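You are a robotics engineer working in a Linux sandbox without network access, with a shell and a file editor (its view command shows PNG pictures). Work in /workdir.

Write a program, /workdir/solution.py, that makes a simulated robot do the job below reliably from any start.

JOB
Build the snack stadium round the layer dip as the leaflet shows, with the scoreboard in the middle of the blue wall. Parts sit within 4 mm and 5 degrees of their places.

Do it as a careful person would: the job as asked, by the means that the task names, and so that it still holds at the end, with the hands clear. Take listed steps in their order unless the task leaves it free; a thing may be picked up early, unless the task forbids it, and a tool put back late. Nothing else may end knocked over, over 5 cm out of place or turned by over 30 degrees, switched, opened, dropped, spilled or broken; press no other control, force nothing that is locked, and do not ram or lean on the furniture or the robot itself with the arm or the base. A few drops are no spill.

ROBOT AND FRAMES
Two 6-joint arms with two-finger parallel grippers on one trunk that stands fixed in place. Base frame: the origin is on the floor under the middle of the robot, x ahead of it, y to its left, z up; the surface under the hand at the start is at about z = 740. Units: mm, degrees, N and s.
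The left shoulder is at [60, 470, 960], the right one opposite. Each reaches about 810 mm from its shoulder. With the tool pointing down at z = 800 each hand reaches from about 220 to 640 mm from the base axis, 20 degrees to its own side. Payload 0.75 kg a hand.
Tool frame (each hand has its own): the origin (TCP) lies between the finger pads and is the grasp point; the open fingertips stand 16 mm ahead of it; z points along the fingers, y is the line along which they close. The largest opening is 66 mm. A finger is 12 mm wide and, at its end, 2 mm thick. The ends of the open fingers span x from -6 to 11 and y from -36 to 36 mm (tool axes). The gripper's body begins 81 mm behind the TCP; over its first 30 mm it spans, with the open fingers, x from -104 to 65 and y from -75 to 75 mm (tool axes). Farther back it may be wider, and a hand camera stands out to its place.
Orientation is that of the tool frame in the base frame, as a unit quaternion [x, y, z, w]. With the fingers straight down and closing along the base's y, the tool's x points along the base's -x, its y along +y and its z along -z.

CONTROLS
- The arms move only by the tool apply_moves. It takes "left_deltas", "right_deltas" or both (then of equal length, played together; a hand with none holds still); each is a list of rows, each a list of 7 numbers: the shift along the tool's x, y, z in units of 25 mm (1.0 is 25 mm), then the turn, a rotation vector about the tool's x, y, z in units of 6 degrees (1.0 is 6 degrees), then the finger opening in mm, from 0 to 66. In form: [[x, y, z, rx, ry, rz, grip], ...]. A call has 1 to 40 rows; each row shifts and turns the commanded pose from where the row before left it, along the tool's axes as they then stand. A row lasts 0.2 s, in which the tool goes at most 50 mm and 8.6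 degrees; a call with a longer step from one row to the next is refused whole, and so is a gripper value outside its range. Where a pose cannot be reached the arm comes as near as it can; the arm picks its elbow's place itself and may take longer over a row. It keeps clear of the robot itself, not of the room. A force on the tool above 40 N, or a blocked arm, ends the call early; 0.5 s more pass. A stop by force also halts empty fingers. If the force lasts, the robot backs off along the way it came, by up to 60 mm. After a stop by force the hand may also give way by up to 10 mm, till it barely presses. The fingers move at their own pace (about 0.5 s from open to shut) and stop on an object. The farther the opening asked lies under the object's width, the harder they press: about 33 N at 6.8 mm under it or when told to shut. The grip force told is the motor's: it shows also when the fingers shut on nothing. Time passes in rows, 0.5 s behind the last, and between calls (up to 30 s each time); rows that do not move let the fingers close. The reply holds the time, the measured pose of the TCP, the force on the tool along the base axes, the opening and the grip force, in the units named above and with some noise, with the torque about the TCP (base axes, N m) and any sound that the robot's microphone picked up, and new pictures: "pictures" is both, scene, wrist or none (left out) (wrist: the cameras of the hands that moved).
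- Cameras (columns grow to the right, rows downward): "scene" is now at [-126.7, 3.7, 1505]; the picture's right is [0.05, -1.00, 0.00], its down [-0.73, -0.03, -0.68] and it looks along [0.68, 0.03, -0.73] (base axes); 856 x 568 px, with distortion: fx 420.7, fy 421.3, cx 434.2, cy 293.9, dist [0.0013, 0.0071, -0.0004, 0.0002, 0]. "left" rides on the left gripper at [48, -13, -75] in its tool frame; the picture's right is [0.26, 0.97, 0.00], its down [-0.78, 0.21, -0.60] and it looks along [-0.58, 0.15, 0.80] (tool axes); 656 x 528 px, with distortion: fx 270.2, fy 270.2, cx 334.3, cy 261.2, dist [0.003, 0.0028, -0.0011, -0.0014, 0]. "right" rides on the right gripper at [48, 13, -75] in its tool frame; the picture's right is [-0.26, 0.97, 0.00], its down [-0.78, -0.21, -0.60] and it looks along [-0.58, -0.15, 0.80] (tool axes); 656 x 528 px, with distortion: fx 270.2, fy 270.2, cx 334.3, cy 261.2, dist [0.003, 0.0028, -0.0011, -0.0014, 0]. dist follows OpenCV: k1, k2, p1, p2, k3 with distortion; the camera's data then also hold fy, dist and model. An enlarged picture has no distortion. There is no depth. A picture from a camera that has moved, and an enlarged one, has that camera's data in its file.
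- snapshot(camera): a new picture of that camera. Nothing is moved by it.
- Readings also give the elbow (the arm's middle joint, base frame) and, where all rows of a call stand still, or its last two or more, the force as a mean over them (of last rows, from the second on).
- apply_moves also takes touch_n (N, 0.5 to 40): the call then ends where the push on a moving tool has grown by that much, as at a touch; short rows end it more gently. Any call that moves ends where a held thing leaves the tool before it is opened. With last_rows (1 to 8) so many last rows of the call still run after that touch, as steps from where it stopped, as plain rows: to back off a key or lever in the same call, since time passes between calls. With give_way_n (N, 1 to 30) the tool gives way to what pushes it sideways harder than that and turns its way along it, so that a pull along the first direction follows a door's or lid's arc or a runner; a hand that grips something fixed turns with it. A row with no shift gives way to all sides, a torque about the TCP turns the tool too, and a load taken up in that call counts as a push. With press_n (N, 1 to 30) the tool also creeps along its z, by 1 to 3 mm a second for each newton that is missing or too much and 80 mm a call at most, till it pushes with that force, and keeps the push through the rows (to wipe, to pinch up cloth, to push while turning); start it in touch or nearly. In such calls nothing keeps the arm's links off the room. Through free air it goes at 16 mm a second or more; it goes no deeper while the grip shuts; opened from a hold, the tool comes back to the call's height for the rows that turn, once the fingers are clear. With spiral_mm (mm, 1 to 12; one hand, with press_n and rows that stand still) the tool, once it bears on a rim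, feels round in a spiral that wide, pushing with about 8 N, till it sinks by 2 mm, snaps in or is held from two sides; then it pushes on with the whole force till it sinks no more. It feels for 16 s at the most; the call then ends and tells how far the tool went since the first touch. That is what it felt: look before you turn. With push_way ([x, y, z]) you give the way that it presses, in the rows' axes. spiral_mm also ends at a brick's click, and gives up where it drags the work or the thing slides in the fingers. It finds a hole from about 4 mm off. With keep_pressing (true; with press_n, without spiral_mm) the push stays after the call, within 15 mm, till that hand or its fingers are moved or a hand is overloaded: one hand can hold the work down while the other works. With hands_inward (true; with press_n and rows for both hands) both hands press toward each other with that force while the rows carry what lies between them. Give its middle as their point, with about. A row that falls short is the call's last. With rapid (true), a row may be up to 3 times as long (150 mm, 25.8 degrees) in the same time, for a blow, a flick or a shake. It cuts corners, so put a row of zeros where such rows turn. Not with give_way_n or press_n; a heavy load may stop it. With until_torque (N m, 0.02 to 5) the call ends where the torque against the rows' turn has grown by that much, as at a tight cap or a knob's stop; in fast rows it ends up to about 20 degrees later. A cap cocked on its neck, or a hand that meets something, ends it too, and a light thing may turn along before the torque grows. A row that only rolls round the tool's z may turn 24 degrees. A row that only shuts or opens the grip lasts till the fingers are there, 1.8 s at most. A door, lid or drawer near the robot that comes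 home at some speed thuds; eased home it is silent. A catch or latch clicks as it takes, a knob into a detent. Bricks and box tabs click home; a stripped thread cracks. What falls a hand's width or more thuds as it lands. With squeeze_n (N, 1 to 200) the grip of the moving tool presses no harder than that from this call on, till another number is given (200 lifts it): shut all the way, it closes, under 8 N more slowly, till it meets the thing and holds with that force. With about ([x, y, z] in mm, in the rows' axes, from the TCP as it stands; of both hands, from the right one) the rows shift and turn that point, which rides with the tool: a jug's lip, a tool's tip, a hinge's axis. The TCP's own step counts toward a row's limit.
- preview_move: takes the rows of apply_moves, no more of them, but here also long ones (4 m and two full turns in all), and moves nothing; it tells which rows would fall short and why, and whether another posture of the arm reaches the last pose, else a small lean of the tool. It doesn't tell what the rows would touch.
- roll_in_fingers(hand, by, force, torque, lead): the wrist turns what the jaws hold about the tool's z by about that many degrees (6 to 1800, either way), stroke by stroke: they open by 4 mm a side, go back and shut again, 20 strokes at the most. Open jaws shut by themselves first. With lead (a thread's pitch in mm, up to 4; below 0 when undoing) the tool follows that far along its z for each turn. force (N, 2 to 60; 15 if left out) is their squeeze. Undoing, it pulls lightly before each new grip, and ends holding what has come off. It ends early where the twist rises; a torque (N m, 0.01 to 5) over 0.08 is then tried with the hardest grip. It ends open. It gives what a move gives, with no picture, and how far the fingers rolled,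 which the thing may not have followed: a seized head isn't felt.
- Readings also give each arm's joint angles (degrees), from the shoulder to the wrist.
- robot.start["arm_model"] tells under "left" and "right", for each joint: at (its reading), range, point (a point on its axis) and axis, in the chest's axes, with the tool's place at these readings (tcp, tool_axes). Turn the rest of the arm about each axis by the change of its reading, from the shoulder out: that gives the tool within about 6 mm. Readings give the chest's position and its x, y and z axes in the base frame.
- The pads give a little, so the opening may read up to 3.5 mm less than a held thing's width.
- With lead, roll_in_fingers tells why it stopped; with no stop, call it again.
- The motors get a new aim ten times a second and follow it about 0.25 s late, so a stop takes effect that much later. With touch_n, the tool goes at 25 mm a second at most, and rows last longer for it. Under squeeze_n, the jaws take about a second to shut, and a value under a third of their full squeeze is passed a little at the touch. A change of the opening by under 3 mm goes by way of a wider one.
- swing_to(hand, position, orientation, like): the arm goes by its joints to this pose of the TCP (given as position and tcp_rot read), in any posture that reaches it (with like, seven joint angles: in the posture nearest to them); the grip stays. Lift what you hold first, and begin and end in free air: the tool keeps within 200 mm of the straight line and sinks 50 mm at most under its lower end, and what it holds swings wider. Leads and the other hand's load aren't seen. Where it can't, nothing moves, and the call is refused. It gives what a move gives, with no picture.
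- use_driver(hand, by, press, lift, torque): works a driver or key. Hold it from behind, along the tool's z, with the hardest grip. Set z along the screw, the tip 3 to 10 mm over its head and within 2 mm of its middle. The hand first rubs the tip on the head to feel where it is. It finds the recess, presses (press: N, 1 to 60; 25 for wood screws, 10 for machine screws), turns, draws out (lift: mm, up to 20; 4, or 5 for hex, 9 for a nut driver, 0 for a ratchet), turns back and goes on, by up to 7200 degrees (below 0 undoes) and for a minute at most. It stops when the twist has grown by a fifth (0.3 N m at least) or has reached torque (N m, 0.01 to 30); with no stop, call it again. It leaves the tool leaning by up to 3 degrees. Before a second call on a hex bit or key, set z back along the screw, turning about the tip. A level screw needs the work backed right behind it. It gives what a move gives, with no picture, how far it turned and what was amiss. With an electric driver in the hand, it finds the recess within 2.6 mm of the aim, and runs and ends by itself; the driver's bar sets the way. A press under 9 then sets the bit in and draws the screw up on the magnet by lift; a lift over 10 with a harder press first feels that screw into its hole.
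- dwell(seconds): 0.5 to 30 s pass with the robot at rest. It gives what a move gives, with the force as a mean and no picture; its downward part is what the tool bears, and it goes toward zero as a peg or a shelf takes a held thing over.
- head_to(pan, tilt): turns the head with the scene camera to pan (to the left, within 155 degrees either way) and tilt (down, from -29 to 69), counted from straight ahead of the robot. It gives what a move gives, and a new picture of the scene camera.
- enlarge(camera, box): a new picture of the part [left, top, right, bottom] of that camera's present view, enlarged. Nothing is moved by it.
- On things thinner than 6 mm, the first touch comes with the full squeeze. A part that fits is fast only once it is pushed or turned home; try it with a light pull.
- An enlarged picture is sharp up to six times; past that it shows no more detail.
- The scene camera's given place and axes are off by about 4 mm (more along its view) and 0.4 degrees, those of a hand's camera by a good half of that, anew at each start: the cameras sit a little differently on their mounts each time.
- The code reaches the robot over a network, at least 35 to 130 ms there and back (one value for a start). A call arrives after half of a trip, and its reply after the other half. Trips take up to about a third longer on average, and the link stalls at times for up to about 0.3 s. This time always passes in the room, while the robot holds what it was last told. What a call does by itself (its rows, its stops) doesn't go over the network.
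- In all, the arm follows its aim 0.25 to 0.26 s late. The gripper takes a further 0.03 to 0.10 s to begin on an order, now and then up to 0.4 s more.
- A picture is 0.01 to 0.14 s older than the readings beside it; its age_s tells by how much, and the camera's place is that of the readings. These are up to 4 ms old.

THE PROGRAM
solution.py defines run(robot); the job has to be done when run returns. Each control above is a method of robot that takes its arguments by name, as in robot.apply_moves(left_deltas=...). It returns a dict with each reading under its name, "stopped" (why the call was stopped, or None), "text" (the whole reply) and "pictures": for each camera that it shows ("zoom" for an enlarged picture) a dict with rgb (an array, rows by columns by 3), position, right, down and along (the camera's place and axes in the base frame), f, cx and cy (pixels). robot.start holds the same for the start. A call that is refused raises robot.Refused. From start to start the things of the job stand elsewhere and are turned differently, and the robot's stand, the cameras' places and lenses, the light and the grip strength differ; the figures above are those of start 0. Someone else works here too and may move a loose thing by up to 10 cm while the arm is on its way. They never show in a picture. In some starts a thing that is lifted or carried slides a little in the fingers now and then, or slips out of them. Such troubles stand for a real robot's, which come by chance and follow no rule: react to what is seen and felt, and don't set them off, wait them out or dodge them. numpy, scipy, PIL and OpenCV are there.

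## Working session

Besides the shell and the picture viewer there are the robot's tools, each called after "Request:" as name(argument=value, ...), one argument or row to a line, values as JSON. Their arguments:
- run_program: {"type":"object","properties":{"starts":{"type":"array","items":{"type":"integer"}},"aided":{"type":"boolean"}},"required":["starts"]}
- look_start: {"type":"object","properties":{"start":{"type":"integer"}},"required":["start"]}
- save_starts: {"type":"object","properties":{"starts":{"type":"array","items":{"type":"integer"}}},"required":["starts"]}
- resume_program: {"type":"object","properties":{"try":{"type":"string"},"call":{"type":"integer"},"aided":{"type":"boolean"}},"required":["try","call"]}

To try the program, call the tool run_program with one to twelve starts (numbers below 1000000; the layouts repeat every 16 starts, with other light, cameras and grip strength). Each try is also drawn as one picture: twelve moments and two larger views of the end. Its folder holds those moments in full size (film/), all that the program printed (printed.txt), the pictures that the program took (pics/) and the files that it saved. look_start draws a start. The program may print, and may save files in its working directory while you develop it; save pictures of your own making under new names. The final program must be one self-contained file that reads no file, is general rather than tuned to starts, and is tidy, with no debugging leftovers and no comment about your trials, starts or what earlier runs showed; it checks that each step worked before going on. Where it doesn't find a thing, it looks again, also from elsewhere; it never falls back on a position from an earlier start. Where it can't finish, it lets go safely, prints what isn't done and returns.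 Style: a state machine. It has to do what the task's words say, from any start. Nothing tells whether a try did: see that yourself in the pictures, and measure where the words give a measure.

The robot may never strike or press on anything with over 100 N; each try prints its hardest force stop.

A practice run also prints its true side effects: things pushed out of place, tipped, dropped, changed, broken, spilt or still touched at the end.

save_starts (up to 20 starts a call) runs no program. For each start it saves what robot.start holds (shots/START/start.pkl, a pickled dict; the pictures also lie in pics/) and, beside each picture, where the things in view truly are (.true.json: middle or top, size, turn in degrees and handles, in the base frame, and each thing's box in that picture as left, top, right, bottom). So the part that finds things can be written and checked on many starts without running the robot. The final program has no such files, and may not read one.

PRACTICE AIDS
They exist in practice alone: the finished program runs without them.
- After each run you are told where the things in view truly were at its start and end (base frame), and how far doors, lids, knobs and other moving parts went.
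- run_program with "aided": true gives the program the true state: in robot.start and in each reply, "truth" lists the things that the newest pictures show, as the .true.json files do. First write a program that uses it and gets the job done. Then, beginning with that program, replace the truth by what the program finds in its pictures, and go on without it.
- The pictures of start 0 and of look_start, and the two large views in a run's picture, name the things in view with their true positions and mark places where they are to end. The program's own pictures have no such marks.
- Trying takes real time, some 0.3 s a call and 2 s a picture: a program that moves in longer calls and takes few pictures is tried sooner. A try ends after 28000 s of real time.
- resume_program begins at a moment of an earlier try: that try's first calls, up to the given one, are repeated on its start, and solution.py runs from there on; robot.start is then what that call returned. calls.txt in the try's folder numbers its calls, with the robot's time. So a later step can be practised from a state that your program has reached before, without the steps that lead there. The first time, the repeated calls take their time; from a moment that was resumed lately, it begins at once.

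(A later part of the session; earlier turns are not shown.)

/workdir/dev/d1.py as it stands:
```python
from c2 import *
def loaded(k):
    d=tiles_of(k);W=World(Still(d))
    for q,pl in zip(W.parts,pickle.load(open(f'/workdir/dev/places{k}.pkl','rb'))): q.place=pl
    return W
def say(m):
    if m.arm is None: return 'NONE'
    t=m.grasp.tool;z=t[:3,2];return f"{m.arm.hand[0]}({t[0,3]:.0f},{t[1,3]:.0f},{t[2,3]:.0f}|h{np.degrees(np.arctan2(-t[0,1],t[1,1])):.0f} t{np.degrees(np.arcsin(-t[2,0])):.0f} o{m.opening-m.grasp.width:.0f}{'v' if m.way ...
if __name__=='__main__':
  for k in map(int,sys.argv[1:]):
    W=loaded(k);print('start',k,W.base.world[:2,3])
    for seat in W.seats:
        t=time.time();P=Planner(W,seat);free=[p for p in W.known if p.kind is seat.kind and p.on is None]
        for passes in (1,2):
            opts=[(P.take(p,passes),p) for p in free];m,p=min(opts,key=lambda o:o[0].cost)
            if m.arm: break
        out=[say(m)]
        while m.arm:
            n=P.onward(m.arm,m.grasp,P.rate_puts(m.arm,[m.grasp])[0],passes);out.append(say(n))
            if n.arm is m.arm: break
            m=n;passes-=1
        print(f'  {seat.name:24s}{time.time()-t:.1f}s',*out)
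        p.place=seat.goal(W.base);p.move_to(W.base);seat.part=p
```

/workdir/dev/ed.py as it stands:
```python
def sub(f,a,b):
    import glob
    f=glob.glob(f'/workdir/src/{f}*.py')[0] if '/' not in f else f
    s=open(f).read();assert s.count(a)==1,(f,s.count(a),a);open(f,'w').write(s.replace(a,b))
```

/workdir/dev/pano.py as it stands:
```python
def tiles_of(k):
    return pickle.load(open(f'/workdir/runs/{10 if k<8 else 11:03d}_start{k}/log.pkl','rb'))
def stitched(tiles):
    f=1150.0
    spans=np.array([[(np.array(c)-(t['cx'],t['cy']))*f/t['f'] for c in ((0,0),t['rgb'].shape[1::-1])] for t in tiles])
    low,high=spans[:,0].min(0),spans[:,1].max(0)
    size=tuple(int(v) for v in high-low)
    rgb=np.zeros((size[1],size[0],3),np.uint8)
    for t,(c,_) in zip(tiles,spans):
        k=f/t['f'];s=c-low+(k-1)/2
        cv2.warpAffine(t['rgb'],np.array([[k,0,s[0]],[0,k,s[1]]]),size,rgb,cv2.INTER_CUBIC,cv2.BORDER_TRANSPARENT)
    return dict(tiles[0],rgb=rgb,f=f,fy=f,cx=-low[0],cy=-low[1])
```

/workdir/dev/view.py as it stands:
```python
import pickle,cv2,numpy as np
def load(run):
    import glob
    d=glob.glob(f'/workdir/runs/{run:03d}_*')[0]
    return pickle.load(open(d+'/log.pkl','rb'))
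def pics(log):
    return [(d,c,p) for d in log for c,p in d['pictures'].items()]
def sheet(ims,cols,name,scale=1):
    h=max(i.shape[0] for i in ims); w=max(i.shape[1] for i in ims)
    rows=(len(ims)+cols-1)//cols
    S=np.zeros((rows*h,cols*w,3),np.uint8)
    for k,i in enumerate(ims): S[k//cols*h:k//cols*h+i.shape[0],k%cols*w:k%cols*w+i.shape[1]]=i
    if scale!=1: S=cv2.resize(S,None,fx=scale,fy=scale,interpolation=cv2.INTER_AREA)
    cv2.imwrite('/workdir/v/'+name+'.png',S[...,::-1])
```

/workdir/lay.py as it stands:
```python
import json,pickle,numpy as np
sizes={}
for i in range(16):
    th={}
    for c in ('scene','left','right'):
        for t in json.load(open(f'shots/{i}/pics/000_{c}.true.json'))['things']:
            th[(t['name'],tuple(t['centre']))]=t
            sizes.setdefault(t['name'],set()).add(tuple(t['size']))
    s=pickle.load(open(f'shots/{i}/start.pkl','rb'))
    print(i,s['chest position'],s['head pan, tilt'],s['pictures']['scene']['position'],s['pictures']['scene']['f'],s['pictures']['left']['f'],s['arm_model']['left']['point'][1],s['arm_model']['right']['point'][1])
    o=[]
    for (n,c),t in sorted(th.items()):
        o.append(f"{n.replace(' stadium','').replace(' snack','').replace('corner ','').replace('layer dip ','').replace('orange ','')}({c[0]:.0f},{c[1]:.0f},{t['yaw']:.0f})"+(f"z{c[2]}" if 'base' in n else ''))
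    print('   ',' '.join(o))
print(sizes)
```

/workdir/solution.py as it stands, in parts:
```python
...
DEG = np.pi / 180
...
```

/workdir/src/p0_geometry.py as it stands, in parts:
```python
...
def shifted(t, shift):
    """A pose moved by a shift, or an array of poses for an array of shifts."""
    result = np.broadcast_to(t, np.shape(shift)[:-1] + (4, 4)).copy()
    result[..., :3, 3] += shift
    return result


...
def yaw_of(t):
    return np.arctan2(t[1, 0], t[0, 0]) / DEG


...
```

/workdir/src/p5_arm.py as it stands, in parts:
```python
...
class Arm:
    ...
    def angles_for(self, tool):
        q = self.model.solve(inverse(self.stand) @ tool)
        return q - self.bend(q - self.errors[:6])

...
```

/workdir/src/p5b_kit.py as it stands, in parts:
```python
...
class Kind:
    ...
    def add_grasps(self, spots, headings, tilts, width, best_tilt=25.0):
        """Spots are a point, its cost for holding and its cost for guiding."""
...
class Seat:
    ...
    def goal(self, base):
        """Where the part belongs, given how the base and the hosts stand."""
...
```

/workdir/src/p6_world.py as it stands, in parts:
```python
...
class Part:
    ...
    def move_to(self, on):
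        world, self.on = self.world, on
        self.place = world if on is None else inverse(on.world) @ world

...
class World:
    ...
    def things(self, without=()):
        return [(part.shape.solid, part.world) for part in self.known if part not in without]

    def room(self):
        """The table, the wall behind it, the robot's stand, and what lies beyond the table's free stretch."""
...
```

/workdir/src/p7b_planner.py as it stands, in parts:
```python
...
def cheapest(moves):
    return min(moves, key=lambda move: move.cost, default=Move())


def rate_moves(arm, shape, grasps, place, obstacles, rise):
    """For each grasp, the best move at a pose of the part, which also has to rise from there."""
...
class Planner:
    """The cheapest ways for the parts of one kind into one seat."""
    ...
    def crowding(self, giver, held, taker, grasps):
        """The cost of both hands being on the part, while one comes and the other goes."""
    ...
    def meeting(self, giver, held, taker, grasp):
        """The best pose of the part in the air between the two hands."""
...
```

View /workdir/start0/pics/000_scene.png

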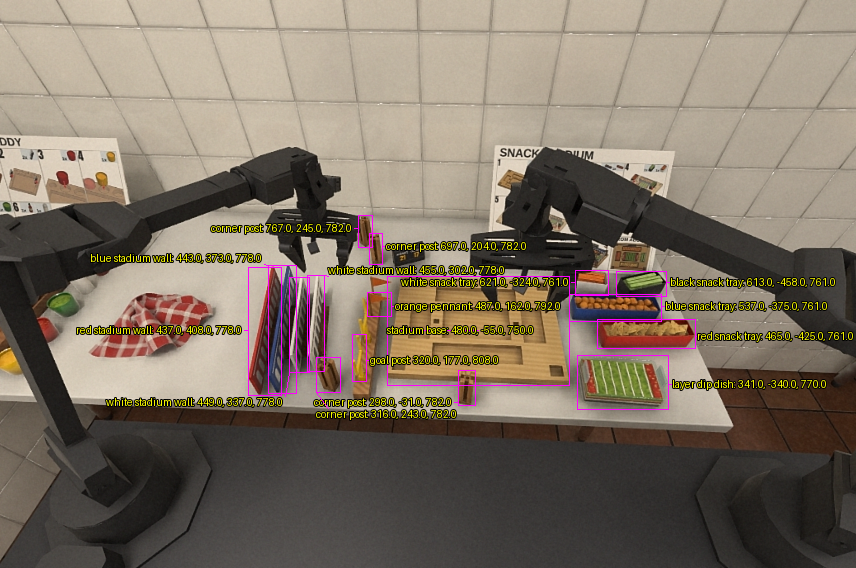

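```bash
cd /workdir/dev; export OMP_NUM_THREADS=1; cat c2.py lib.py | head -80; (timeout 550 python3 d1.py 0 2 > /tmp/d1a.txt 2>&1 &  timeout 550 python3 d1.py 13 5 > /tmp/d1b.txt 2>&1; wait); cat /tmp/d1a.txt /tmp/d1b.txt; cd ..; python3 lay.py
```

```text
from lib import *
exec(open('pano.py').read().split('def stitched')[0])
class Still:
    def __init__(s,d): s.d=d;s.start=d['start'];s.i=0
    def head_to(s,**k): return s.d['head']
    def enlarge(s,**k): s.i+=1;return dict(s.d['head'],pictures={'zoom':s.d['tiles'][(s.i-1)%6]})
def surveyed(k):
    d=tiles_of(k);W=World(Still(d));W.aim_head();p=W.from_head(stitched(d['tiles']));F=Finder(p)
    W.find_base(F);W.level_head(p);W.find_lost(F);return W,p
if __name__=='__main__':
  for k in map(int,sys.argv[1:]):
    t=time.time();W,p=surveyed(k)
    T=json.load(open(glob.glob(f'/workdir/shots/{k}/pics/*scene*.true.json')[0]));T=T['things'] if isinstance(T,dict) else T
    b=[t for t in T if t['name']=='stadium base'][0];fix=upright(*b['centre'][:2],740,b['yaw'])@inverse(W.base.world);out=[]
    for q in W.parts:
        if q.place is None: out.append(q.name+':LOST');continue
        c=carry(fix,q.middle);m=[np.linalg.norm(c[:2]-t['centre'][:2]) for t in T if set(q.name.split())<=set(t['name'].split())]
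        out.append(f"{q.name.replace(' ','')[:7]}:{q.merit:.2f}"+(f'/{min(m):.0f}' if m else ''))
    print(k,round(time.time()-t),*out)
    pickle.dump([q.place for q in W.parts],open(f'/workdir/dev/places{k}.pkl','wb'))
    S=[Sight(p,q.shape,Frame(q.world)) for q in W.known]
    fit(S,[(s.shape,s.frame) for s in S]);cv2.imwrite(f'/workdir/v/pano{k}.jpg',draw(p,S)[...,::-1])
import glob,pickle,sys,time,json
for _f in sorted(glob.glob('/workdir/src/p*.py')):
    exec(compile(open(_f).read(),_f,'exec'))
from view import load,pics,sheet
np.set_printoptions(precision=2,suppress=True,linewidth=200)
def draw(pic,sights,scale=1,crop=None):
    im=cv2.resize(pic.rgb,None,fx=scale,fy=scale,interpolation=cv2.INTER_CUBIC)
    hid=cv2.resize((pic.clear_to<1e4).astype(np.uint8),None,fx=scale,fy=scale,interpolation=cv2.INTER_NEAREST)
    cs,_=cv2.findContours((hid>0).astype(np.uint8),cv2.RETR_LIST,cv2.CHAIN_APPROX_SIMPLE); cv2.drawContours(im,cs,-1,(0,120,255),1)
    for s in sights:
        if s.picture is not pic or not s.count: continue
        sup=getattr(s,'support',np.zeros(s.count))
        if len(sup)!=s.count: sup=np.zeros(s.count)
        for p,w in zip(s.pixels,sup):
            q=((p+0.5)*scale-0.5)*16
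            cv2.circle(im,(int(q[0]),int(q[1])),18,(0,255,0) if w>0.5 else (255,0,255),-1,cv2.LINE_AA,4)
    if crop is not None: im=im[int(crop[1]*scale):int(crop[3]*scale),int(crop[0]*scale):int(crop[2]*scale)]
    return im
def faces(sights,solids=(),fixed=(),sig=1.0,verbose=True):
    """joint LSQ of face offsets and frames"""
    frames=list(dict.fromkeys(f for s in sights for f in s.frame.chain+s.picture.camera.chain if len(f.value)))
    keys={};rows=[];O=[];M=[];Js=[]
    for s in sights:
        s.lay_out([(a.boxes,f.world) for a,f in solids if f is not s.frame])
        if not s.count: continue
        o,m=s.find_edges(5,3);O.append(o);M.append(m);Js.append(s.jacobian(frames))
        sh=s.shape;R=s.frame.world[:3,:3]
        for i,g in zip(s.index,s.gradient):
            r={}
            g=g@R
            if sh.kind[i]==ROD:
                r[(sh.colour,'rod',float(sh.radius[i]))]=np.linalg.norm(g)
                for ax in range(3):
                    if abs(sh.along[i][ax])<0.5 and abs(sh.point[i][ax])>0.1:
                        r[(sh.colour,'rodpos'+'xyz'[ax],round(abs(float(sh.point[i][ax])),2))]=g[ax]*np.sign(sh.point[i][ax])
            else:
                for N in (sh.first[i],sh.second[i]):
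                    ax=int(np.argmax(abs(N)));d=round(float(sh.point[i]@N+sh.radius[i]),2)
                    k=(sh.colour,'xyz'[ax] if abs(N[ax])>0.999 else 'o',d)
                    r[k]=r.get(k,0)+g@N
            for k in r:
                if k[1:] not in fixed: keys.setdefault(k,len(keys))
            rows.append(r)
    F=np.zeros((len(rows),len(keys)))
    for i,r in enumerate(rows):
        for k,v in r.items():
            if k in keys: F[i,keys[k]]=v*sig
    J=np.vstack(Js);v0=np.concatenate([f.value for f in frames])
    O=np.vstack(O)+(J@v0)[:,None]
    v,C,sup=polish(np.hstack([J,F]),O,np.vstack(M),np.ones(len(J)),np.r_[v0,np.zeros(len(keys))])
    n=len(v0)
    if verbose:
        print('support',sup.mean())
        for k in sorted(keys): 
            i=keys[k]; print('  ',k,'->',round(k[2]+v[n+i]*sig,2),'+-',round(np.sqrt(C[n+i,n+i])*sig,2),'n',int((F[:,i]!=0).sum()))
    return v
def loadrun(n,s):
    d=f'/workdir/runs/{n:03d}_start{s}'
start 0 [477.78 -61.1 ]
  dip dish                0.5s r(72,0,57|h90 t-0 o16v)0.6 r(72,0,57|h90 t-0 o16v)0.3
  blue tray               4.8s r(15,0,43|h180 t30 o16v)7.1 r(15,0,43|h180 t30 o4v)4.7
  red tray                4.9s r(0,0,39|h180 t10 o16z)4.7 r(0,0,39|h180 t10 o4v)4.0
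  white tray              10.8s r(-15,0,33|h180 t-30 o16z)14.0 l(30,0,39|h180 t40 o16z)13.6 l(30,0,39|h180 t40 o16v)1.8
  black tray              2.5s r(0,0,39|h-0 t-0 o16v)1.9 r(0,0,39|h-0 t-0 o10v)1.2
  left goal post          1.2s l(0,0,70|h-90 t20 o16z)4.1 l(0,0,70|h-90 t20 o4z)4.0
  right goal post         5.0s l(0,0,70|h90 t-40 o16z)16.5 r(0,-27,106|h90 t30 o16z)16.2 r(0,-27,106|h90 t30 o16v)4.0
  far left corner post    1.5s l(0,0,60|h-0 t30 o16z)1.2 l(0,0,60|h-0 t30 o16z)0.9
  far right corner post   4.3s r(0,0,46|h-0 t20 o16z)0.1 r(0,0,46|h-0 t20 o16v)0.0
  near left corner post   1.8s l(0,0,60|h-0 t50 o16v)2.4 l(0,0,60|h-0 t50 o16v)1.3
  near right corner post  1.4s NONE
  blue wall               0.7s l(0,0,50|h-0 t-20 o10z)20.9 r(-80,0,50|h-0 t30 o16z)19.9 r(-80,0,50|h-0 t30 o16v)8.5
  red wall                1.6s l(-20,0,50|h-0 t10 o16z)2.4 l(-20,0,50|h-0 t10 o16v)2.2
  left white wall         1.4s l(-20,0,50|h-0 t-0 o10v)2.3 l(-20,0,50|h-0 t-0 o16v)1.2
  right white wall        6.4s l(40,0,50|h-0 t-40 o16v)12.7 r(-40,0,50|h180 t-0 o16v)12.1 r(-40,0,50|h180 t-0 o16v)1.8
  scoreboard              0.5s NONE
  left pennant            0.6s l(0,0,52|h-0 t50 o16z)1.4 l(0,0,52|h-0 t50 o16v)0.9
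  right pennant           6.0s NONE
start 2 [486.76 -62.84]
  dip dish                0.4s r(-72,0,57|h-90 t-0 o16v)0.6 r(-72,0,57|h-90 t-0 o16v)0.3
  blue tray               2.6s r(-45,0,43|h-0 t30 o16v)8.6 r(-45,0,43|h-0 t30 o4v)4.7
  red tray                5.0s r(0,0,39|h-0 t10 o16z)4.7 r(0,0,39|h-0 t10 o4v)4.0
  white tray              1.8s r(-30,0,39|h-0 t40 o16v)6.9 r(-30,0,39|h-0 t40 o16v)5.1
  black tray              2.7s r(0,0,39|h-0 t-0 o16v)2.0 r(0,0,39|h-0 t-0 o10v)1.2
  left goal post          1.2s l(0,0,70|h90 t20 o16z)4.2 l(0,0,70|h90 t20 o4z)4.1
  right goal post         5.5s l(0,0,70|h90 t50 o16z)17.2 r(0,27,106|h-90 t40 o16z)16.5 r(0,27,106|h-90 t40 o16v)4.2
  far left corner post    1.4s l(0,0,60|h-0 t30 o16z)2.3 l(0,0,60|h-0 t30 o10z)1.9
  far right corner post   24.0s r(0,0,46|h90 t40 o16v)0.6 r(0,0,46|h90 t40 o16v)0.2
  near left corner post   3.1s l(0,0,46|h-90 t20 o16z)0.1 l(0,0,46|h-90 t20 o16v)0.0
  near right corner post  5.3s NONE
  blue wall               0.6s NONE
  red wall                1.7s l(40,0,50|h180 t10 o16z)3.0 l(40,0,50|h180 t10 o16v)2.7
  left white wall         0.9s l(0,0,50|h180 t-0 o10v)2.1 l(0,0,50|h180 t-0 o16v)1.1
  right white wall        5.2s l(-40,0,50|h180 t-30 o16v)13.2 r(60,0,50|h180 t20 o16z)12.7 r(60,0,50|h180 t20 o16v)2.0
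  scoreboard              0.2s NONE
  left pennant            0.4s l(0,0,52|h-0 t50 o16z)1.1 l(0,0,52|h-0 t50 o16v)0.6
  right pennant           3.1s NONE
start 13 [507.   -63.84]
  dip dish                0.4s r(72,0,57|h-90 t-0 o16v)0.6 r(72,0,57|h-90 t-0 o16v)0.3
  blue tray               2.5s r(-60,0,43|h-0 t30 o10z)11.5 r(-60,0,43|h-0 t30 o4v)5.4
  red tray                3.1s r(0,0,39|h-0 t-0 o16v)4.8 r(0,0,39|h-0 t-0 o4v)4.1
  white tray              11.9s r(-15,0,33|h180 t-30 o16z)14.0 l(30,0,39|h180 t40 o16z)13.6 l(30,0,39|h180 t40 o16v)1.8
  black tray              2.5s r(0,0,39|h-0 t-0 o16v)1.9 r(0,0,39|h-0 t-0 o10v)1.2
  left goal post          1.1s l(0,0,70|h-90 t20 o16z)4.9 l(0,0,70|h-90 t20 o4z)4.8
  right goal post         4.3s l(0,0,70|h90 t-40 o16z)16.6 r(0,-27,106|h90 t30 o16z)16.2 r(0,-27,106|h90 t30 o16v)4.0
  far left corner post    1.5s l(0,0,74|h180 t40 o16z)6.0 l(0,0,74|h180 t40 o6z)5.3
  far right corner post   28.6s r(0,0,46|h90 t20 o16z)0.1 r(0,0,46|h90 t20 o16v)0.0
  near left corner post   3.4s l(0,0,46|h-0 t20 o16z)0.1 l(0,0,46|h-0 t20 o16v)0.0
  near right corner post  13.1s NONE
  blue wall               0.5s NONE
  red wall                1.2s l(40,0,50|h180 t10 o16z)3.2 l(40,0,50|h180 t10 o16v)2.9
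  left white wall         0.7s l(-20,0,50|h180 t-0 o10v)2.6 l(-20,0,50|h180 t-0 o16v)1.5
  right white wall        4.8s l(-60,0,50|h180 t-20 o16v)13.7 r(60,0,50|h180 t20 o16z)12.7 r(60,0,50|h180 t20 o16v)1.9
  scoreboard              0.1s NONE
  left pennant            0.4s l(0,0,52|h-0 t60 o16z)7.7 l(0,0,52|h-0 t60 o16v)7.0
  right pennant           2.4s NONE
start 5 [481.23 -60.91]
  dip dish                0.4s r(-72,0,57|h-90 t-0 o16v)0.6 r(-72,0,57|h-90 t-0 o16v)0.3
  blue tray               2.6s r(-60,0,39|h-0 t20 o10z)8.9 r(-60,0,39|h-0 t20 o4z)4.2
  red tray                4.2s r(0,0,39|h-0 t10 o16z)4.7 r(0,0,39|h-0 t10 o4v)4.0
  white tray              13.5s r(-15,0,33|h180 t-30 o16z)14.0 l(30,0,39|h180 t40 o16z)13.6 l(30,0,39|h180 t40 o16v)1.8
  black tray              2.8s r(0,0,39|h-0 t-0 o16v)1.9 r(0,0,39|h-0 t-0 o10v)1.2
  left goal post          1.2s l(0,0,70|h90 t20 o16z)4.1 l(0,0,70|h90 t20 o4z)4.0
  right goal post         5.0s l(0,0,70|h90 t-40 o16z)16.5 r(0,-27,106|h90 t30 o16z)16.2 r(0,-27,106|h90 t30 o16v)4.0
  far left corner post    1.6s l(0,0,46|h180 t30 o16z)1.3 l(0,0,46|h180 t30 o10z)1.1
  far right corner post   131.4s NONE
  near left corner post   2.5s l(0,0,46|h180 t20 o16z)0.1 l(0,0,46|h180 t20 o16v)0.0
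  near right corner post  11.4s NONE
  blue wall               0.3s l(0,0,50|h180 t-10 o10z)22.0 r(100,0,50|h180 t30 o16z)21.0 r(100,0,50|h180 t30 o16v)9.0
  red wall                1.0s l(20,0,50|h180 t10 o16z)2.4 l(20,0,50|h180 t10 o16v)2.3
  left white wall         0.8s l(0,0,50|h180 t-0 o10v)2.2 l(0,0,50|h180 t-0 o10v)1.2
  right white wall        3.5s l(-20,0,50|h180 t-40 o16v)13.1 r(60,0,50|h180 t20 o16z)12.7 r(60,0,50|h180 t20 o16v)1.9
  scoreboard              0.4s l(42,0,47|h180 t35 o16v)15.4 r(-14,0,47|h-0 t55 o16z)13.2 r(-14,0,47|h-0 t55 o16v)1.9
  left pennant            0.3s l(0,0,52|h-0 t50 o16z)1.6 l(0,0,52|h-0 t50 o16v)1.1
  right pennant           3.0s NONE
0 [-0.1, -0.1, 960.0] [2.7, 47.2] [-126.7    3.7 1505. ] 420.7 270.2 [60.0, 470.0, 0.0] [60.0, -470.0, 0.0]
    black tray(613,-458,-72) blue tray(537,-375,-90) blue wall(443,373,10) post(298,-31,171) post(316,243,163) post(697,204,99) post(767,245,46) goal post(320,177,-88) dish(341,-340,-92) pennant(487,162,-87) red tray(465,-425,-87) red wall(437,408,10) stadium base(480,-55,-90)z750.0 white tray(621,-324,-99) white wall(449,337,10) white wall(455,302,10)
1 [0.1, 0.0, 960.0] [14.3, 47.4] [-129.4   19.8 1504.7] 428.5 270.2 [60.0, 470.0, 0.0] [60.0, -470.0, 0.0]
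    black tray(610,-356,-95) blue tray(530,-279,-88) blue wall(452,500,-10) post(444,347,-82) post(640,429,-179) post(661,142,45) post(733,180,33) goal post(378,279,-90) dish(337,-281,-84) pennant(544,257,-90) red tray(446,-263,-89) red wall(458,535,-10) stadium base(480,45,-90)z750.0 white tray(613,-233,-93) white wall(439,429,-10) white wall(445,464,-10)
2 [0.0, 0.0, 960.0] [-7.3, 42.4] [-123.5  -10.8 1511.9] 366.1 270.2 [60.0, 470.0, 0.0] [60.0, -470.0, 0.0]
    black tray(628,-453,-87) blue tray(552,-374,-92) blue wall(488,408,-12) post(297,171,-7) post(325,284,52) post(609,262,-139) post(658,158,89) goal post(365,198,-91) dish(344,-410,90) pennant(530,172,-91) red tray(463,-395,-95) red wall(495,443,-12) stadium base(484,-67,-88)z750.0 white tray(619,-333,-92) white wall(473,338,-12) white wall(481,373,-12)
3 [-0.1, -0.0, 960.0] [-0.7, 44.7] [-1.2450e+02 -1.0000e+00  1.5087e+03] 442.0 270.2 [60.0, 470.0, 0.0] [60.0, -470.0, 0.0]
    black tray(603,-406,-91) blue tray(535,-371,-89) blue wall(497,432,-3) post(292,87,-38) post(315,246,-7) post(341,517,139) post(695,210,-41) goal post(396,226,-88) dish(341,-371,-82) pennant(563,210,-88) red tray(458,-330,-97) red wall(499,468,-3) stadium base(480,-22,-91)z750.0 white tray(616,-275,-90) white wall(493,360,-3) white wall(495,396,-3)
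4 [0.1, 0.1, 960.0] [-6.8, 53.0] [-132.6   -8.8 1497.2] 428.0 270.2 [60.0, 470.0, 0.0] [60.0, -470.0, 0.0]
    black tray(617,-574,-89) blue tray(531,-540,99) blue wall(479,273,5) post(289,11,-33) post(336,180,-64) post(540,428,122) post(715,139,-52) goal post(320,88,-91) dish(352,-537,-104) pennant(485,63,-91) red tray(458,-475,-90) red wall(475,309,5) stadium base(480,-160,-89)z750.0 white tray(611,-417,-92) white wall(482,237,5) white wall(485,201,5)
5 [0.0, 0.1, 960.0] [3.5, 54.4] [-133.6    4.5 1495.4] 420.9 270.2 [60.0, 470.0, 0.0] [60.0, -470.0, 0.0]
    black tray(616,-455,-100) blue tray(525,-398,-89) blue wall(438,356,-8) post(301,36,-65) post(397,460,-115) post(561,503,-91) post(622,190,39) goal post(320,177,-86) dish(357,-399,-75) pennant(487,165,-86) red tray(458,-375,-90) red wall(443,391,-8) stadium base(480,-55,-90)z750.0 white tray(604,-325,-87) white wall(428,284,-8) white wall(433,320,-8)
6 [0.0, -0.1, 959.9] [1.7, 41.8] [-122.4    2.5 1512.8] 353.6 270.2 [60.0, 470.0, 0.0] [60.0, -470.0, 0.0]
    black tray(612,-374,-87) blue tray(532,-323,-91) blue wall(515,472,-10) post(310,347,79) post(352,408,27) post(384,599,-148) post(674,131,6) goal post(386,291,-92) dish(348,-341,84) pennant(551,262,-92) red tray(464,-325,-91) red wall(522,508,-10) stadium base(445,32,-88)z750.0 white tray(616,-225,-90) white wall(502,402,-10) white wall(509,437,-10)
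7 [0.0, -0.1, 960.0] [5.0, 59.4] [-139.3    5.9 1489.2] 391.1 270.2 [60.0, 470.0, 0.0] [60.0, -470.0, 0.0]
    black tray(570,-415,-90) blue tray(495,-314,-88) blue wall(436,410,1) post(286,269,-94) post(415,535,174) post(563,291,-97) post(728,247,-171) goal post(386,210,-82) dish(320,-306,-89) pennant(554,211,-82) red tray(423,-359,-90) red wall(436,446,1) stadium base(430,-5,-90)z750.0 white tray(569,-284,-96) white wall(437,374,1) white wall(438,338,1)
8 [-0.0, -0.0, 960.0] [-3.7, 43.4] [-123.7   -5.3 1510.5] 418.7 270.2 [60.0, 470.0, 0.0] [60.0, -470.0, 0.0]
    black tray(615,-475,-83) blue tray(539,-386,-88) blue wall(464,360,4) post(290,2,7) post(466,496,-132) post(528,491,-1) post(657,138,-16) goal post(357,227,-98) dish(346,-386,-84) pennant(519,182,-98) red tray(460,-367,-98) red wall(461,396,4) stadium base(480,-55,-90)z750.0 white tray(616,-328,-91) white wall(466,324,4) white wall(468,288,4)
9 [0.1, -0.0, 959.9] [7.6, 56.7] [-136.6    9.3 1492.5] 377.6 270.2 [60.0, 470.0, 0.0] [60.0, -470.0, 0.0]
    black tray(618,-451,-88) blue tray(532,-390,-88) blue wall(499,366,-3) post(296,-32,88) post(310,58,99) post(327,270,-80) post(527,498,-15) goal post(324,188,-91) dish(357,-345,-89) pennant(490,161,-91) red tray(461,-431,-91) red wall(501,402,-3) stadium base(499,-63,-92)z750.0 white tray(603,-333,-90) white wall(496,294,-3) white wall(497,330,-3)
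10 [0.0, -0.1, 960.0] [1.9, 56.4] [-135.8    2.3 1492.8] 416.7 270.2 [60.0, 470.0, 0.0] [60.0, -470.0, 0.0]
    black tray(620,-454,-92) blue tray(517,-410,-88) blue wall(559,361,-10) post(310,80,-157) post(319,254,128) post(375,243,62) post(681,-41,59) goal post(375,186,-92) dish(342,-410,87) pennant(540,159,-92) red tray(443,-398,-87) red wall(566,397,-10) stadium base(490,-69,-90)z750.0 white tray(603,-324,-94) white wall(546,291,-10) white wall(553,326,-10)
11 [0.0, 0.0, 960.2] [6.1, 58.1] [-138.     7.4 1490.8] 387.2 270.2 [60.0, 470.0, 0.0] [60.0, -470.0, 0.0]
    black tray(624,-463,-90) blue tray(537,-375,-90) blue wall(499,376,-8) post(340,289,102) post(419,478,137) post(620,250,-3) post(683,58,-76) goal post(370,179,-90) dish(326,-375,-90) pennant(536,157,-90) red tray(446,-355,-109) red wall(505,412,-8) stadium base(480,-55,-90)z750.0 white tray(620,-330,-87) white wall(489,305,-8) white wall(494,341,-8)
12 [0.0, -0.1, 959.9] [1.2, 49.9] [-129.1    1.6 1501.3] 424.3 270.2 [60.0, 470.0, 0.0] [60.0, -470.0, 0.0]
    black tray(627,-473,-85) blue tray(537,-375,-90) blue wall(450,387,0) post(288,145,155) post(411,254,-127) post(416,530,99) post(627,234,9) goal post(391,181,-90) dish(350,-372,-95) pennant(557,158,-90) red tray(466,-395,-85) red wall(450,423,0) stadium base(493,-59,-89)z750.0 white tray(614,-331,-103) white wall(450,315,0) white wall(450,351,0)
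13 [0.1, -0.1, 960.0] [-3.4, 55.6] [-134.9   -4.3 1493.9] 361.6 270.2 [60.0, 470.0, 0.0] [60.0, -470.0, 0.0]
    black tray(613,-457,-89) blue tray(539,-390,-88) blue wall(485,328,-17) post(313,121,-32) post(314,-74,-159) post(598,500,55) post(702,243,90) goal post(370,179,-90) dish(365,-345,-92) pennant(536,156,-90) red tray(390,-499,3) red wall(495,362,-17) stadium base(503,-67,-90)z750.0 white tray(605,-329,-89) white wall(464,259,-17) white wall(474,293,-17)
14 [0.1, -0.1, 960.0] [6.6, 46.4] [-126.5    9.2 1506.2] 401.5 270.2 [60.0, 470.0, 0.0] [60.0, -470.0, 0.0]
    black tray(567,-422,-91) blue tray(487,-325,-90) blue wall(488,401,-13) post(299,305,80) post(302,450,-61) post(337,543,57) post(607,98,131) goal post(293,237,-87) dish(312,-339,-83) pennant(460,222,-87) red tray(422,-344,-89) red wall(496,436,-13) stadium base(426,-12,-91)z750.0 white tray(556,-282,-96) white wall(471,331,-13) white wall(480,366,-13)
15 [0.0, 0.0, 960.0] [0.0, 48.0] [-127.4    0.  1503.9] 425.7 270.2 [60.0, 470.0, 0.0] [60.0, -470.0, 0.0]
    black tray(668,-385,-104) blue tray(587,-325,-90) blue wall(556,436,-4) post(351,164,100) post(358,272,61) post(441,536,-134) post(717,132,84) goal post(437,240,-92) dish(408,-326,81) pennant(602,211,-92) red tray(521,-333,-91) red wall(558,472,-4) stadium base(530,-5,-90)z750.0 white tray(669,-258,-78) white wall(551,365,-4) white wall(554,400,-4)
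{'stadium base': {(370.0, 284.0, 21.0)}, 'layer dip dish': {(150.0, 90.0, 60.0)}, 'red snack tray': {(190.0, 46.0, 42.0)}, 'blue snack tray': {(190.0, 46.0, 42.0)}, 'white snack tray': {(100.0, 46.0, 42.0)}, 'black snack tray': {(100.0, 46.0, 42.0)}, 'red stadium wall': {(310.0, 6.0, 65.0)}, 'blue stadium wall': {(310.0, 6.0, 65.0)}, 'white stadium wall': {(224.0, 6.0, 65.0)}, 'corner post': {(26.0, 26.0, 84.0)}, 'goal post': {(12.0, 62.0, 125.0)}, 'orange pennant': {(48.0, 5.0, 95.0)}}
```

```bash
cd /workdir/dev; export OMP_NUM_THREADS=1; cat > d5.py <<'EOF'
from d1 import *
def upto(k,name):
    W=loaded(k)
    for seat in W.seats:
        if seat.name==name: break
        free=[p for p in W.known if p.kind is seat.kind and p.on is None]
        p=free[0];p.place=seat.goal(W.base);p.move_to(W.base);seat.part=p
    return W,seat,[p for p in W.known if p.kind is seat.kind and p.on is None]
if __name__=='__main__':
    W,seat,free=upto(int(sys.argv[1]),sys.argv[2]);P=Planner(W,seat);p=free[0]
    print(W.arms[0].linkage.upper,W.arms[0].linkage.fore,W.arms[0].linkage.hand,W.headroom)
    for a in W.arms:
        print('put',*[say(m) for m in sorted(P.puts[a],key=lambda m:m.cost)[:8]])
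        ms=rate_moves(a,p.shape,p.kind.grasps,p.world,W.room()+W.things([p]),p.rise)
        print('take',*[say(m) for m in sorted(ms,key=lambda m:m.cost)[:12]])
    L,R=W.arms
    ms=[m for m in rate_moves(L,p.shape,p.kind.grasps,p.world,W.room()+W.things([p]),p.rise) if m.arm]
    ps=[m for m in P.puts[R] if m.arm]
    res=[]
    for m in ms:
        c=P.crowding(L,m.grasp,R,[q.grasp for q in ps])
        for q,cc in zip(ps,c):
            if np.isfinite(cc): res.append((m.cost+q.cost+cc,cc,m,q))
    print(len(ms),len(ps),len(res))
    for t,cc,m,q in sorted(res,key=lambda r:r[0])[:10]: print(round(t,1),round(cc,1),say(m),say(q),P.meeting(L,m.grasp,R,q.grasp).cost)
EOF
python3 d5.py 0 "right pennant"; python3 d5.py 2 "blue wall"; python3 d5.py 13 "blue wall"
```

```text
305.91624670814724 299.99096653066067 199.7252863310001 925.0
put NONE NONE NONE NONE NONE NONE NONE NONE
take l(0,0,52|h-0 t50 o16z)0.0 l(2,0,82|h-0 t10 o16z)0.0 l(2,0,82|h-0 t50 o16z)0.0 l(0,0,52|h-0 t10 o16z)0.0 l(2,0,82|h-0 t30 o16z)0.0 l(0,0,52|h-0 t20 o16z)0.0 l(0,0,52|h-0 t30 o16z)0.0 l(0,0,52|h-0 t60 o16z)0.0 l(2,0,82|h-0 t20 o16z)0.0 l(2,0,82|h-0 t60 o16z)0.0 l(2,0,82|h180 t-60 o16z)0.0 l(2,0,82|h180 t-20 o16z)0.0
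put r(0,0,52|h-0 t30 o16v)0.0 r(0,0,52|h-0 t40 o16v)0.2 r(0,0,52|h-0 t20 o16v)0.2 r(0,0,52|h-0 t50 o16v)0.5 r(0,0,52|h-0 t60 o16v)1.0 r(0,0,52|h-0 t70 o16v)1.7 r(2,0,82|h-0 t30 o16v)2.1 r(2,0,82|h-0 t40 o16v)2.2
take NONE NONE NONE NONE NONE NONE NONE NONE NONE NONE NONE NONE
42 24 0
305.88831295098544 300.02649882968666 199.7237592275892 893.0
put NONE NONE NONE NONE NONE NONE NONE NONE
take l(-120,0,50|h180 t-0 o10v)1.0 l(-120,0,50|h180 t10 o10z)1.0 l(-100,0,50|h180 t-0 o10v)1.0 l(-100,0,50|h180 t10 o10z)1.0 l(-80,0,50|h180 t-10 o10z)1.0 l(-80,0,50|h180 t-0 o10v)1.0 l(-80,0,50|h180 t10 o10z)1.0 l(-60,0,50|h180 t-10 o10z)1.0 l(-60,0,50|h180 t-0 o10v)1.0 l(-60,0,50|h180 t10 o10z)1.0 l(-40,0,50|h180 t-10 o10z)1.0 l(-40,0,50|h180 t-0 o10v)1.0
put NONE NONE NONE NONE NONE NONE NONE NONE
take NONE NONE NONE NONE NONE NONE NONE NONE NONE NONE NONE NONE
73 0 0
305.86961274373095 299.9833495379368 199.7253614341454 893.0
put NONE NONE NONE NONE NONE NONE NONE NONE
take l(-40,0,50|h180 t-10 o10z)1.0 l(100,0,50|h180 t-10 o10z)1.0 l(120,0,50|h180 t-10 o10z)1.0 l(-60,0,50|h180 t-10 o10z)1.0 l(-20,0,50|h180 t10 o10z)1.0 l(0,0,50|h180 t10 o10z)1.0 l(40,0,50|h180 t-10 o10z)1.0 l(60,0,50|h180 t-10 o10z)1.0 l(80,0,50|h180 t-10 o10z)1.0 l(-20,0,50|h180 t-10 o10z)1.0 l(-100,0,50|h180 t10 o10z)1.0 l(20,0,50|h180 t10 o10z)1.0
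put NONE NONE NONE NONE NONE NONE NONE NONE
take NONE NONE NONE NONE NONE NONE NONE NONE NONE NONE NONE NONE
72 0 0
```

```bash
cd /workdir/dev; export OMP_NUM_THREADS=1; python3 - <<'EOF'
from ed import sub
sub('p5b','''                 .add_grasps([((0, 0, 38), 0.3, 5), ((0, 0, 52), 0, 0)], range(0, 360, 30), range(-40, 81, 10), 5)
                 .add_grasps([((2, 0, 82), 0, 2)], flat, steep, 5))''','''                 .add_grasps([((0, 0, 34), 0.3, 5), ((0, 0, 46), 0, 0.3), ((0, 0, 55), 0, 0)], range(0, 360, 30), range(-40, 91, 10), 5)
                 .add_grasps([((2, 0, 86), 0, 2)], flat, steep, 5))''')
sub('p5b','''        spots = [((x, 0, 50), (x / 75) ** 2, (x / 45) ** 2) for x in np.arange(-120, 121, 20) if abs(x) < half - 20]''',
'''        spots = [((x, 0, z), (x / 75) ** 2 + cost, (x / 45) ** 2) for x in np.arange(-120, 121, 20) if abs(x) < half - 20
                 for z, cost in ((50, 0), (58, 1))]''')
sub('p7b','LIFT = 30.0','LIFT = 12.0')
EOF
python3 d5.py 0 "right pennant"; python3 d5.py 2 "blue wall"; python3 d5.py 13 "blue wall"
```

```text
305.91624670814724 299.99096653066067 199.7252863310001 925.0
put NONE NONE NONE NONE NONE NONE NONE NONE
take l(0,0,46|h-0 t50 o16z)0.0 l(0,0,46|h-0 t10 o16z)0.0 l(0,0,55|h-0 t10 o16z)0.0 l(2,0,86|h-0 t30 o16z)0.0 l(0,0,46|h-0 t30 o16z)0.0 l(0,0,46|h-0 t60 o16z)0.0 l(0,0,55|h-0 t20 o16z)0.0 l(0,0,55|h-0 t30 o16z)0.0 l(0,0,55|h-0 t60 o16z)0.0 l(0,0,55|h180 t-20 o16z)0.0 l(2,0,86|h-0 t20 o16z)0.0 l(2,0,86|h-0 t60 o16z)0.0
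put r(0,0,55|h-0 t30 o16z)0.0 r(0,0,55|h-0 t20 o16z)0.1 r(0,0,55|h-0 t40 o16v)0.2 r(0,0,55|h-0 t50 o16v)0.5 r(0,0,55|h-0 t60 o16v)1.0 r(0,0,55|h-0 t70 o16v)1.7 r(0,0,55|h-0 t10 o16z)1.8 r(0,0,46|h-0 t70 o16v)2.0
take NONE NONE NONE NONE NONE NONE NONE NONE NONE NONE NONE NONE
49 39 12
3.1 0.2 l(2,0,86|h-0 t-0 o16v)0.0 r(0,0,46|h-0 t80 o16v)2.8 0.09369221296335006
3.8 0.3 l(2,0,86|h180 t10 o16v)0.7 r(0,0,46|h-0 t80 o16v)2.8 0.00324380382089787
4.7 1.1 l(2,0,86|h-0 t-10 o16v)0.7 r(0,0,46|h-0 t80 o16v)2.8 0.03483174782341829
5.7 0.0 l(2,0,86|h-0 t-0 o16v)0.0 r(0,0,46|h-0 t90 o16v)5.7 0.09369221296335006
5.7 0.0 l(2,0,86|h180 t-0 o16v)0.0 r(0,0,46|h-0 t90 o16v)5.7 0.09056179282161067
5.9 0.1 l(2,0,86|h-0 t10 o16z)0.0 r(0,0,46|h-0 t90 o16v)5.7 0.09369221296335006
6.5 0.0 l(2,0,86|h-0 t-10 o16v)0.7 r(0,0,46|h-0 t90 o16v)5.7 0.09369221296335006
6.5 0.0 l(2,0,86|h180 t10 o16v)0.7 r(0,0,46|h-0 t90 o16v)5.7 0.09056179282161067
6.5 3.8 l(2,0,86|h-0 t-10 o16v)0.7 r(0,0,46|h-0 t70 o16v)2.0 0.0
8.6 3.9 l(2,0,86|h180 t10 o16v)0.7 r(0,0,55|h-0 t90 o16v)4.0 0.09056179282161067
305.88831295098544 300.02649882968666 199.7237592275892 893.0
put NONE NONE NONE NONE NONE NONE NONE NONE
take l(-120,0,58|h180 t-0 o16v)0.2 l(-120,0,58|h180 t10 o16v)0.2 l(-80,0,58|h180 t-10 o16v)0.2 l(-100,0,58|h180 t-10 o16v)0.2 l(-100,0,58|h180 t-0 o16v)0.2 l(-100,0,58|h180 t10 o16v)0.2 l(-60,0,58|h180 t-10 o16v)0.2 l(-80,0,58|h180 t-0 o16v)0.2 l(-80,0,58|h180 t10 o16v)0.2 l(-40,0,58|h180 t-10 o16v)0.2 l(-60,0,58|h180 t-0 o16v)0.2 l(-60,0,58|h180 t10 o16v)0.2
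put r(-80,0,50|h180 t-40 o16v)12.4 r(80,0,50|h-0 t-40 o16v)12.4 r(-80,0,58|h180 t-40 o16v)12.5 r(80,0,58|h-0 t-40 o16v)12.5 r(100,0,58|h-0 t-40 o6v)16.0 r(-100,0,58|h180 t-40 o10v)16.0 NONE NONE
take NONE NONE NONE NONE NONE NONE NONE NONE NONE NONE NONE NONE
148 6 422
12.6 0.0 l(-120,0,58|h180 t-0 o16v)0.2 r(80,0,50|h-0 t-40 o16v)12.4 0.0
12.6 0.0 l(-120,0,58|h180 t10 o16v)0.2 r(80,0,50|h-0 t-40 o16v)12.4 inf
12.6 0.0 l(-80,0,58|h180 t-10 o16v)0.2 r(80,0,50|h-0 t-40 o16v)12.4 0.0
12.6 0.0 l(-100,0,58|h180 t-10 o16v)0.2 r(80,0,50|h-0 t-40 o16v)12.4 0.0
12.6 0.0 l(-100,0,58|h180 t-0 o16v)0.2 r(80,0,50|h-0 t-40 o16v)12.4 0.0
12.6 0.0 l(-100,0,58|h180 t10 o16v)0.2 r(80,0,50|h-0 t-40 o16v)12.4 inf
12.6 0.0 l(-60,0,58|h180 t-10 o16v)0.2 r(80,0,50|h-0 t-40 o16v)12.4 0.0
12.6 0.0 l(-80,0,58|h180 t-0 o16v)0.2 r(80,0,50|h-0 t-40 o16v)12.4 0.0
12.6 0.0 l(-80,0,58|h180 t10 o16v)0.2 r(80,0,50|h-0 t-40 o16v)12.4 inf
12.6 0.0 l(-40,0,58|h180 t-10 o16v)0.2 r(80,0,50|h-0 t-40 o16v)12.4 0.0
305.86961274373095 299.9833495379368 199.7253614341454 893.0
put NONE NONE NONE NONE NONE NONE NONE NONE
take l(-120,0,58|h180 t10 o16v)0.2 l(-100,0,58|h180 t-0 o16v)0.2 l(-100,0,58|h180 t10 o16v)0.2 l(-60,0,58|h180 t-10 o16v)0.2 l(-80,0,58|h180 t-10 o16v)0.2 l(-80,0,58|h180 t-0 o16v)0.2 l(-80,0,58|h180 t10 o16v)0.2 l(-40,0,58|h180 t-10 o16v)0.2 l(-60,0,58|h180 t-0 o16v)0.2 l(-60,0,58|h180 t10 o16v)0.2 l(-20,0,58|h180 t-10 o16v)0.2 l(-40,0,58|h180 t-0 o16v)0.2
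put NONE NONE NONE NONE NONE NONE NONE NONE
take NONE NONE NONE NONE NONE NONE NONE NONE NONE NONE NONE NONE
146 0 0
```

```bash
cd /workdir/dev; export OMP_NUM_THREADS=1; cat > d6.py <<'EOF'
from d1 import *
for k in map(int,sys.argv[1:]):
    W=loaded(k);b0=W.base.place;print(k,b0[:2,3].round(),round(yaw_of(b0)))
    for name in ('blue wall','scoreboard','left pennant','right pennant','far left corner post','blue tray'):
        out=[]
        for d in (0,20,40):
            W.base.place=shifted(b0,np.array([-d,0,0.]))
            idx=[s.name for s in W.seats].index(name);seat=W.seats[idx]
            for p in W.parts[1:]: p.place=None
            for s in W.seats[:idx]:
                p=[p for p in W.lost if p.kind is s.kind][0];p.place=s.goal(W.base)
            P=Planner(W,seat)
            m=cheapest([replace(m,cost=m.cost+m.grasp.holding) for a in W.arms for m in P.puts[a] if m.arm])
            q=m.arm.angles_for(shifted(m.tool,Z*(seat.depth+12)))/DEG if m.arm else np.zeros(6)
            out.append(say(m)+f' b{q[2]-90+W.arms[0].linkage.kink/DEG:.0f}')
        print('   ',name[:12],*out)
EOF
(timeout 500 python3 d6.py 0 2 3 9 > /tmp/a.txt & timeout 500 python3 d6.py 12 13 15 4 > /tmp/b.txt; wait); cat /tmp/a.txt /tmp/b.txt
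```

```text
0 [478. -61.] -90
    blue wall r(-40,0,58|h-0 t40 o16v)5.3 b20 r(-20,0,58|h-0 t40 o16v)2.9 b29 r(0,0,58|h-0 t40 o16v)2.2 b34
    scoreboard r(-14,0,47|h-0 t55 o16z)2.7 b29 r(0,0,36|h-0 t45 o16z)1.5 b30 r(0,0,36|h-0 t40 o16z)1.0 b37
    left pennant l(0,0,55|h-0 t50 o16z)1.3 b31 l(0,0,55|h-0 t40 o16z)0.6 b35 l(0,0,55|h-0 t30 o16z)0.3 b36
    right pennan r(0,0,55|h-0 t20 o16z)0.2 b34 r(0,0,55|h-0 t20 o16v)0.1 b45 r(0,0,55|h-0 t20 o16v)0.1 b53
    far left cor l(0,0,46|h-0 t30 o16z)0.2 b38 l(0,0,46|h-0 t30 o16v)0.2 b46 l(0,0,46|h-0 t20 o16z)0.1 b41
    blue tray r(-15,0,43|h-0 t30 o4v)7.1 b32 r(-15,0,43|h-0 t20 o4z)6.6 b32 r(15,0,39|h180 t10 o4z)5.4 b29
2 [487. -63.] -88
    blue wall r(-80,0,50|h180 t-40 o16v)13.9 b18 r(-40,0,58|h-0 t40 o16v)4.8 b22 r(-20,0,58|h-0 t40 o16v)2.7 b30
    scoreboard r(-42,0,47|h-0 t55 o16v)7.1 b23 r(-14,0,47|h-0 t55 o16z)2.5 b30 r(0,0,36|h-0 t45 o16z)1.4 b32
    left pennant l(0,0,55|h-0 t50 o16z)1.1 b35 l(0,0,55|h-0 t40 o16z)0.5 b38 l(0,0,55|h-0 t30 o16z)0.2 b38
    right pennan r(0,0,55|h-0 t40 o16z)0.6 b35 r(0,0,55|h-0 t20 o16z)0.2 b34 r(0,0,55|h-0 t20 o16v)0.1 b45
    far left cor l(0,0,46|h-0 t30 o16z)0.2 b37 l(0,0,46|h-0 t30 o16v)0.2 b45 l(0,0,46|h-0 t20 o16z)0.1 b40
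    blue tray r(-30,0,43|h-0 t30 o4v)8.5 b28 r(-15,0,43|h-0 t30 o4z)6.9 b35 r(-30,0,39|h-0 t10 o4z)6.1 b28
3 [482. -20.] -91
    blue wall r(-80,0,50|h180 t-40 o16v)13.8 b19 r(-40,0,58|h-0 t40 o16v)6.4 b17 r(-40,0,58|h-0 t40 o16v)3.4 b32
    scoreboard r(-42,0,47|h-0 t60 o16v)6.8 b27 r(-14,0,47|h-0 t55 o16v)3.0 b28 r(0,0,36|h-0 t50 o16z)1.7 b31
    left pennant l(0,0,55|h-0 t40 o16z)1.0 b29 l(0,0,55|h-0 t30 o16z)0.4 b32 l(0,0,55|h-0 t30 o16z)0.2 b43
    right pennan r(0,0,55|h-0 t30 o16z)0.4 b33 r(0,0,55|h-0 t20 o16z)0.2 b35 r(0,0,55|h-0 t20 o16v)0.1 b45
    far left cor l(0,0,46|h-0 t20 o16z)0.2 b34 l(0,0,46|h-0 t20 o16v)0.1 b43 l(0,0,46|h-0 t20 o16v)0.1 b51
    blue tray r(-60,0,43|h-0 t30 o4v)9.8 b32 r(-30,0,43|h-0 t30 o4v)7.6 b33 r(-15,0,43|h-0 t30 o4z)6.8 b38
9 [498. -69.] -92
    blue wall r(-100,0,58|h-0 t30 o16v)10.0 b21 r(-40,0,58|h-0 t40 o16v)3.6 b30 r(-20,0,58|h-0 t40 o16v)2.4 b36
    scoreboard r(-28,0,47|h-0 t55 o16v)3.9 b28 r(-14,0,36|h-0 t50 o16z)1.9 b34 r(0,0,36|h-0 t40 o16z)1.1 b32
    left pennant l(0,0,46|h90 t50 o16z)5.0 b45 l(0,0,55|h-0 t60 o16v)3.0 b27 l(0,0,55|h-0 t50 o16z)1.1 b34
    right pennan r(0,0,55|h-0 t30 o16z)0.2 b37 r(0,0,55|h-0 t20 o16z)0.1 b41 r(0,0,55|h-0 t20 o16v)0.1 b50
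    far left cor l(0,0,74|h-0 t40 o16z)3.0 b36 l(0,0,46|h180 t30 o16v)0.5 b31 l(0,0,46|h180 t30 o16z)0.2 b41
    blue tray r(-30,0,43|h-0 t30 o4v)7.7 b32 r(0,0,43|h-0 t30 o4z)6.8 b33 r(-30,0,39|h-0 t10 o4z)5.8 b30
12 [495. -64.] -89
    blue wall r(-80,0,50|h180 t-40 o16v)13.6 b19 r(-40,0,58|h-0 t40 o16v)4.8 b22 r(-20,0,58|h-0 t40 o16v)2.7 b30
    scoreboard r(-42,0,47|h-0 t60 o16v)6.9 b27 r(-14,0,47|h-0 t55 o16z)2.5 b30 r(0,0,36|h-0 t45 o16z)1.4 b32
    left pennant l(0,0,55|h-0 t60 o16v)2.6 b29 l(0,0,55|h-0 t50 o16z)1.1 b35 l(0,0,55|h-0 t40 o16z)0.5 b38
    right pennan r(0,0,55|h-0 t40 o16z)0.6 b36 r(0,0,55|h-0 t20 o16z)0.2 b35 r(0,0,55|h-0 t20 o16v)0.1 b45
    far left cor l(0,0,46|h-0 t30 o16v)0.9 b29 l(0,0,46|h180 t30 o16z)0.2 b39 l(0,0,46|h-0 t30 o16v)0.2 b47
    blue tray r(-45,0,43|h-0 t30 o4v)8.6 b32 r(-15,0,43|h-0 t30 o4z)6.9 b34 r(-30,0,39|h-0 t10 o4z)6.4 b26
13 [507. -64.] -89
    blue wall NONE b-11 r(-100,0,58|h-0 t30 o16v)11.1 b18 r(-40,0,58|h-0 t40 o16v)3.8 b28
    scoreboard NONE b-11 r(-28,0,47|h-0 t55 o16v)4.6 b25 r(-14,0,36|h-0 t50 o16z)2.0 b32
    left pennant l(0,0,46|h90 t50 o16z)5.0 b46 l(0,0,55|h-0 t50 o16z)1.6 b28 l(0,0,55|h-0 t40 o16z)0.8 b31
    right pennan r(0,0,55|h-0 t40 o16z)1.1 b28 r(0,0,55|h-0 t30 o16z)0.3 b35 r(0,0,55|h-0 t20 o16z)0.1 b39
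    far left cor l(0,0,74|h-0 t40 o16z)2.9 b37 l(0,0,46|h-0 t30 o16z)0.3 b33 l(0,0,46|h-0 t30 o16z)0.2 b42
    blue tray r(-60,0,43|h-0 t30 o4v)10.5 b28 r(-30,0,43|h-0 t30 o4v)7.7 b31 r(-15,0,43|h-0 t30 o4z)6.8 b38
15 [524.  -5.] -90
    blue wall NONE b-11 NONE b-11 NONE b-11
    scoreboard NONE b-11 NONE b-11 NONE b-11
    left pennant l(0,0,46|h90 t50 o16z)5.0 b56 l(0,0,55|h-0 t50 o16z)1.9 b26 l(0,0,55|h-0 t40 o16z)0.7 b32
    right pennan r(0,0,46|h-90 t50 o16z)5.0 b58 r(0,0,55|h-0 t50 o16z)1.5 b29 r(0,0,55|h-0 t40 o16z)0.6 b35
    far left cor l(0,0,46|h-0 t30 o16z)0.3 b35 l(0,0,46|h-0 t30 o16v)0.2 b44 l(0,0,46|h-0 t20 o16z)0.1 b39
    blue tray NONE b-11 NONE b-11 r(-60,0,43|h-0 t30 o4v)12.2 b23
4 [ 482. -162.] -89
    blue wall r(-20,0,58|h-0 t30 o16v)2.2 b29 r(0,0,58|h-0 t30 o16v)1.5 b37 r(0,0,58|h-0 t20 o16v)1.2 b38
    scoreboard r(0,0,36|h-0 t35 o16z)1.0 b32 r(0,0,36|h-0 t25 o16z)0.6 b36 r(0,0,36|h-0 t20 o16z)0.5 b42
    left pennant NONE b-11 l(2,0,86|h-0 t70 o16v)6.5 b25 l(0,0,55|h-0 t60 o16v)1.9 b34
    right pennan r(0,0,55|h-0 t20 o16z)0.1 b43 r(0,0,55|h-0 t20 o16v)0.1 b52 r(0,0,55|h-0 t20 o16v)0.1 b60
    far left cor NONE b-11 NONE b-11 l(0,0,60|h-0 t60 o16v)5.4 b34
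    blue tray r(0,0,39|h-0 t10 o4z)4.8 b35 r(0,0,39|h180 t10 o4v)4.7 b45 r(0,0,39|h180 t10 o4v)4.7 b53
```

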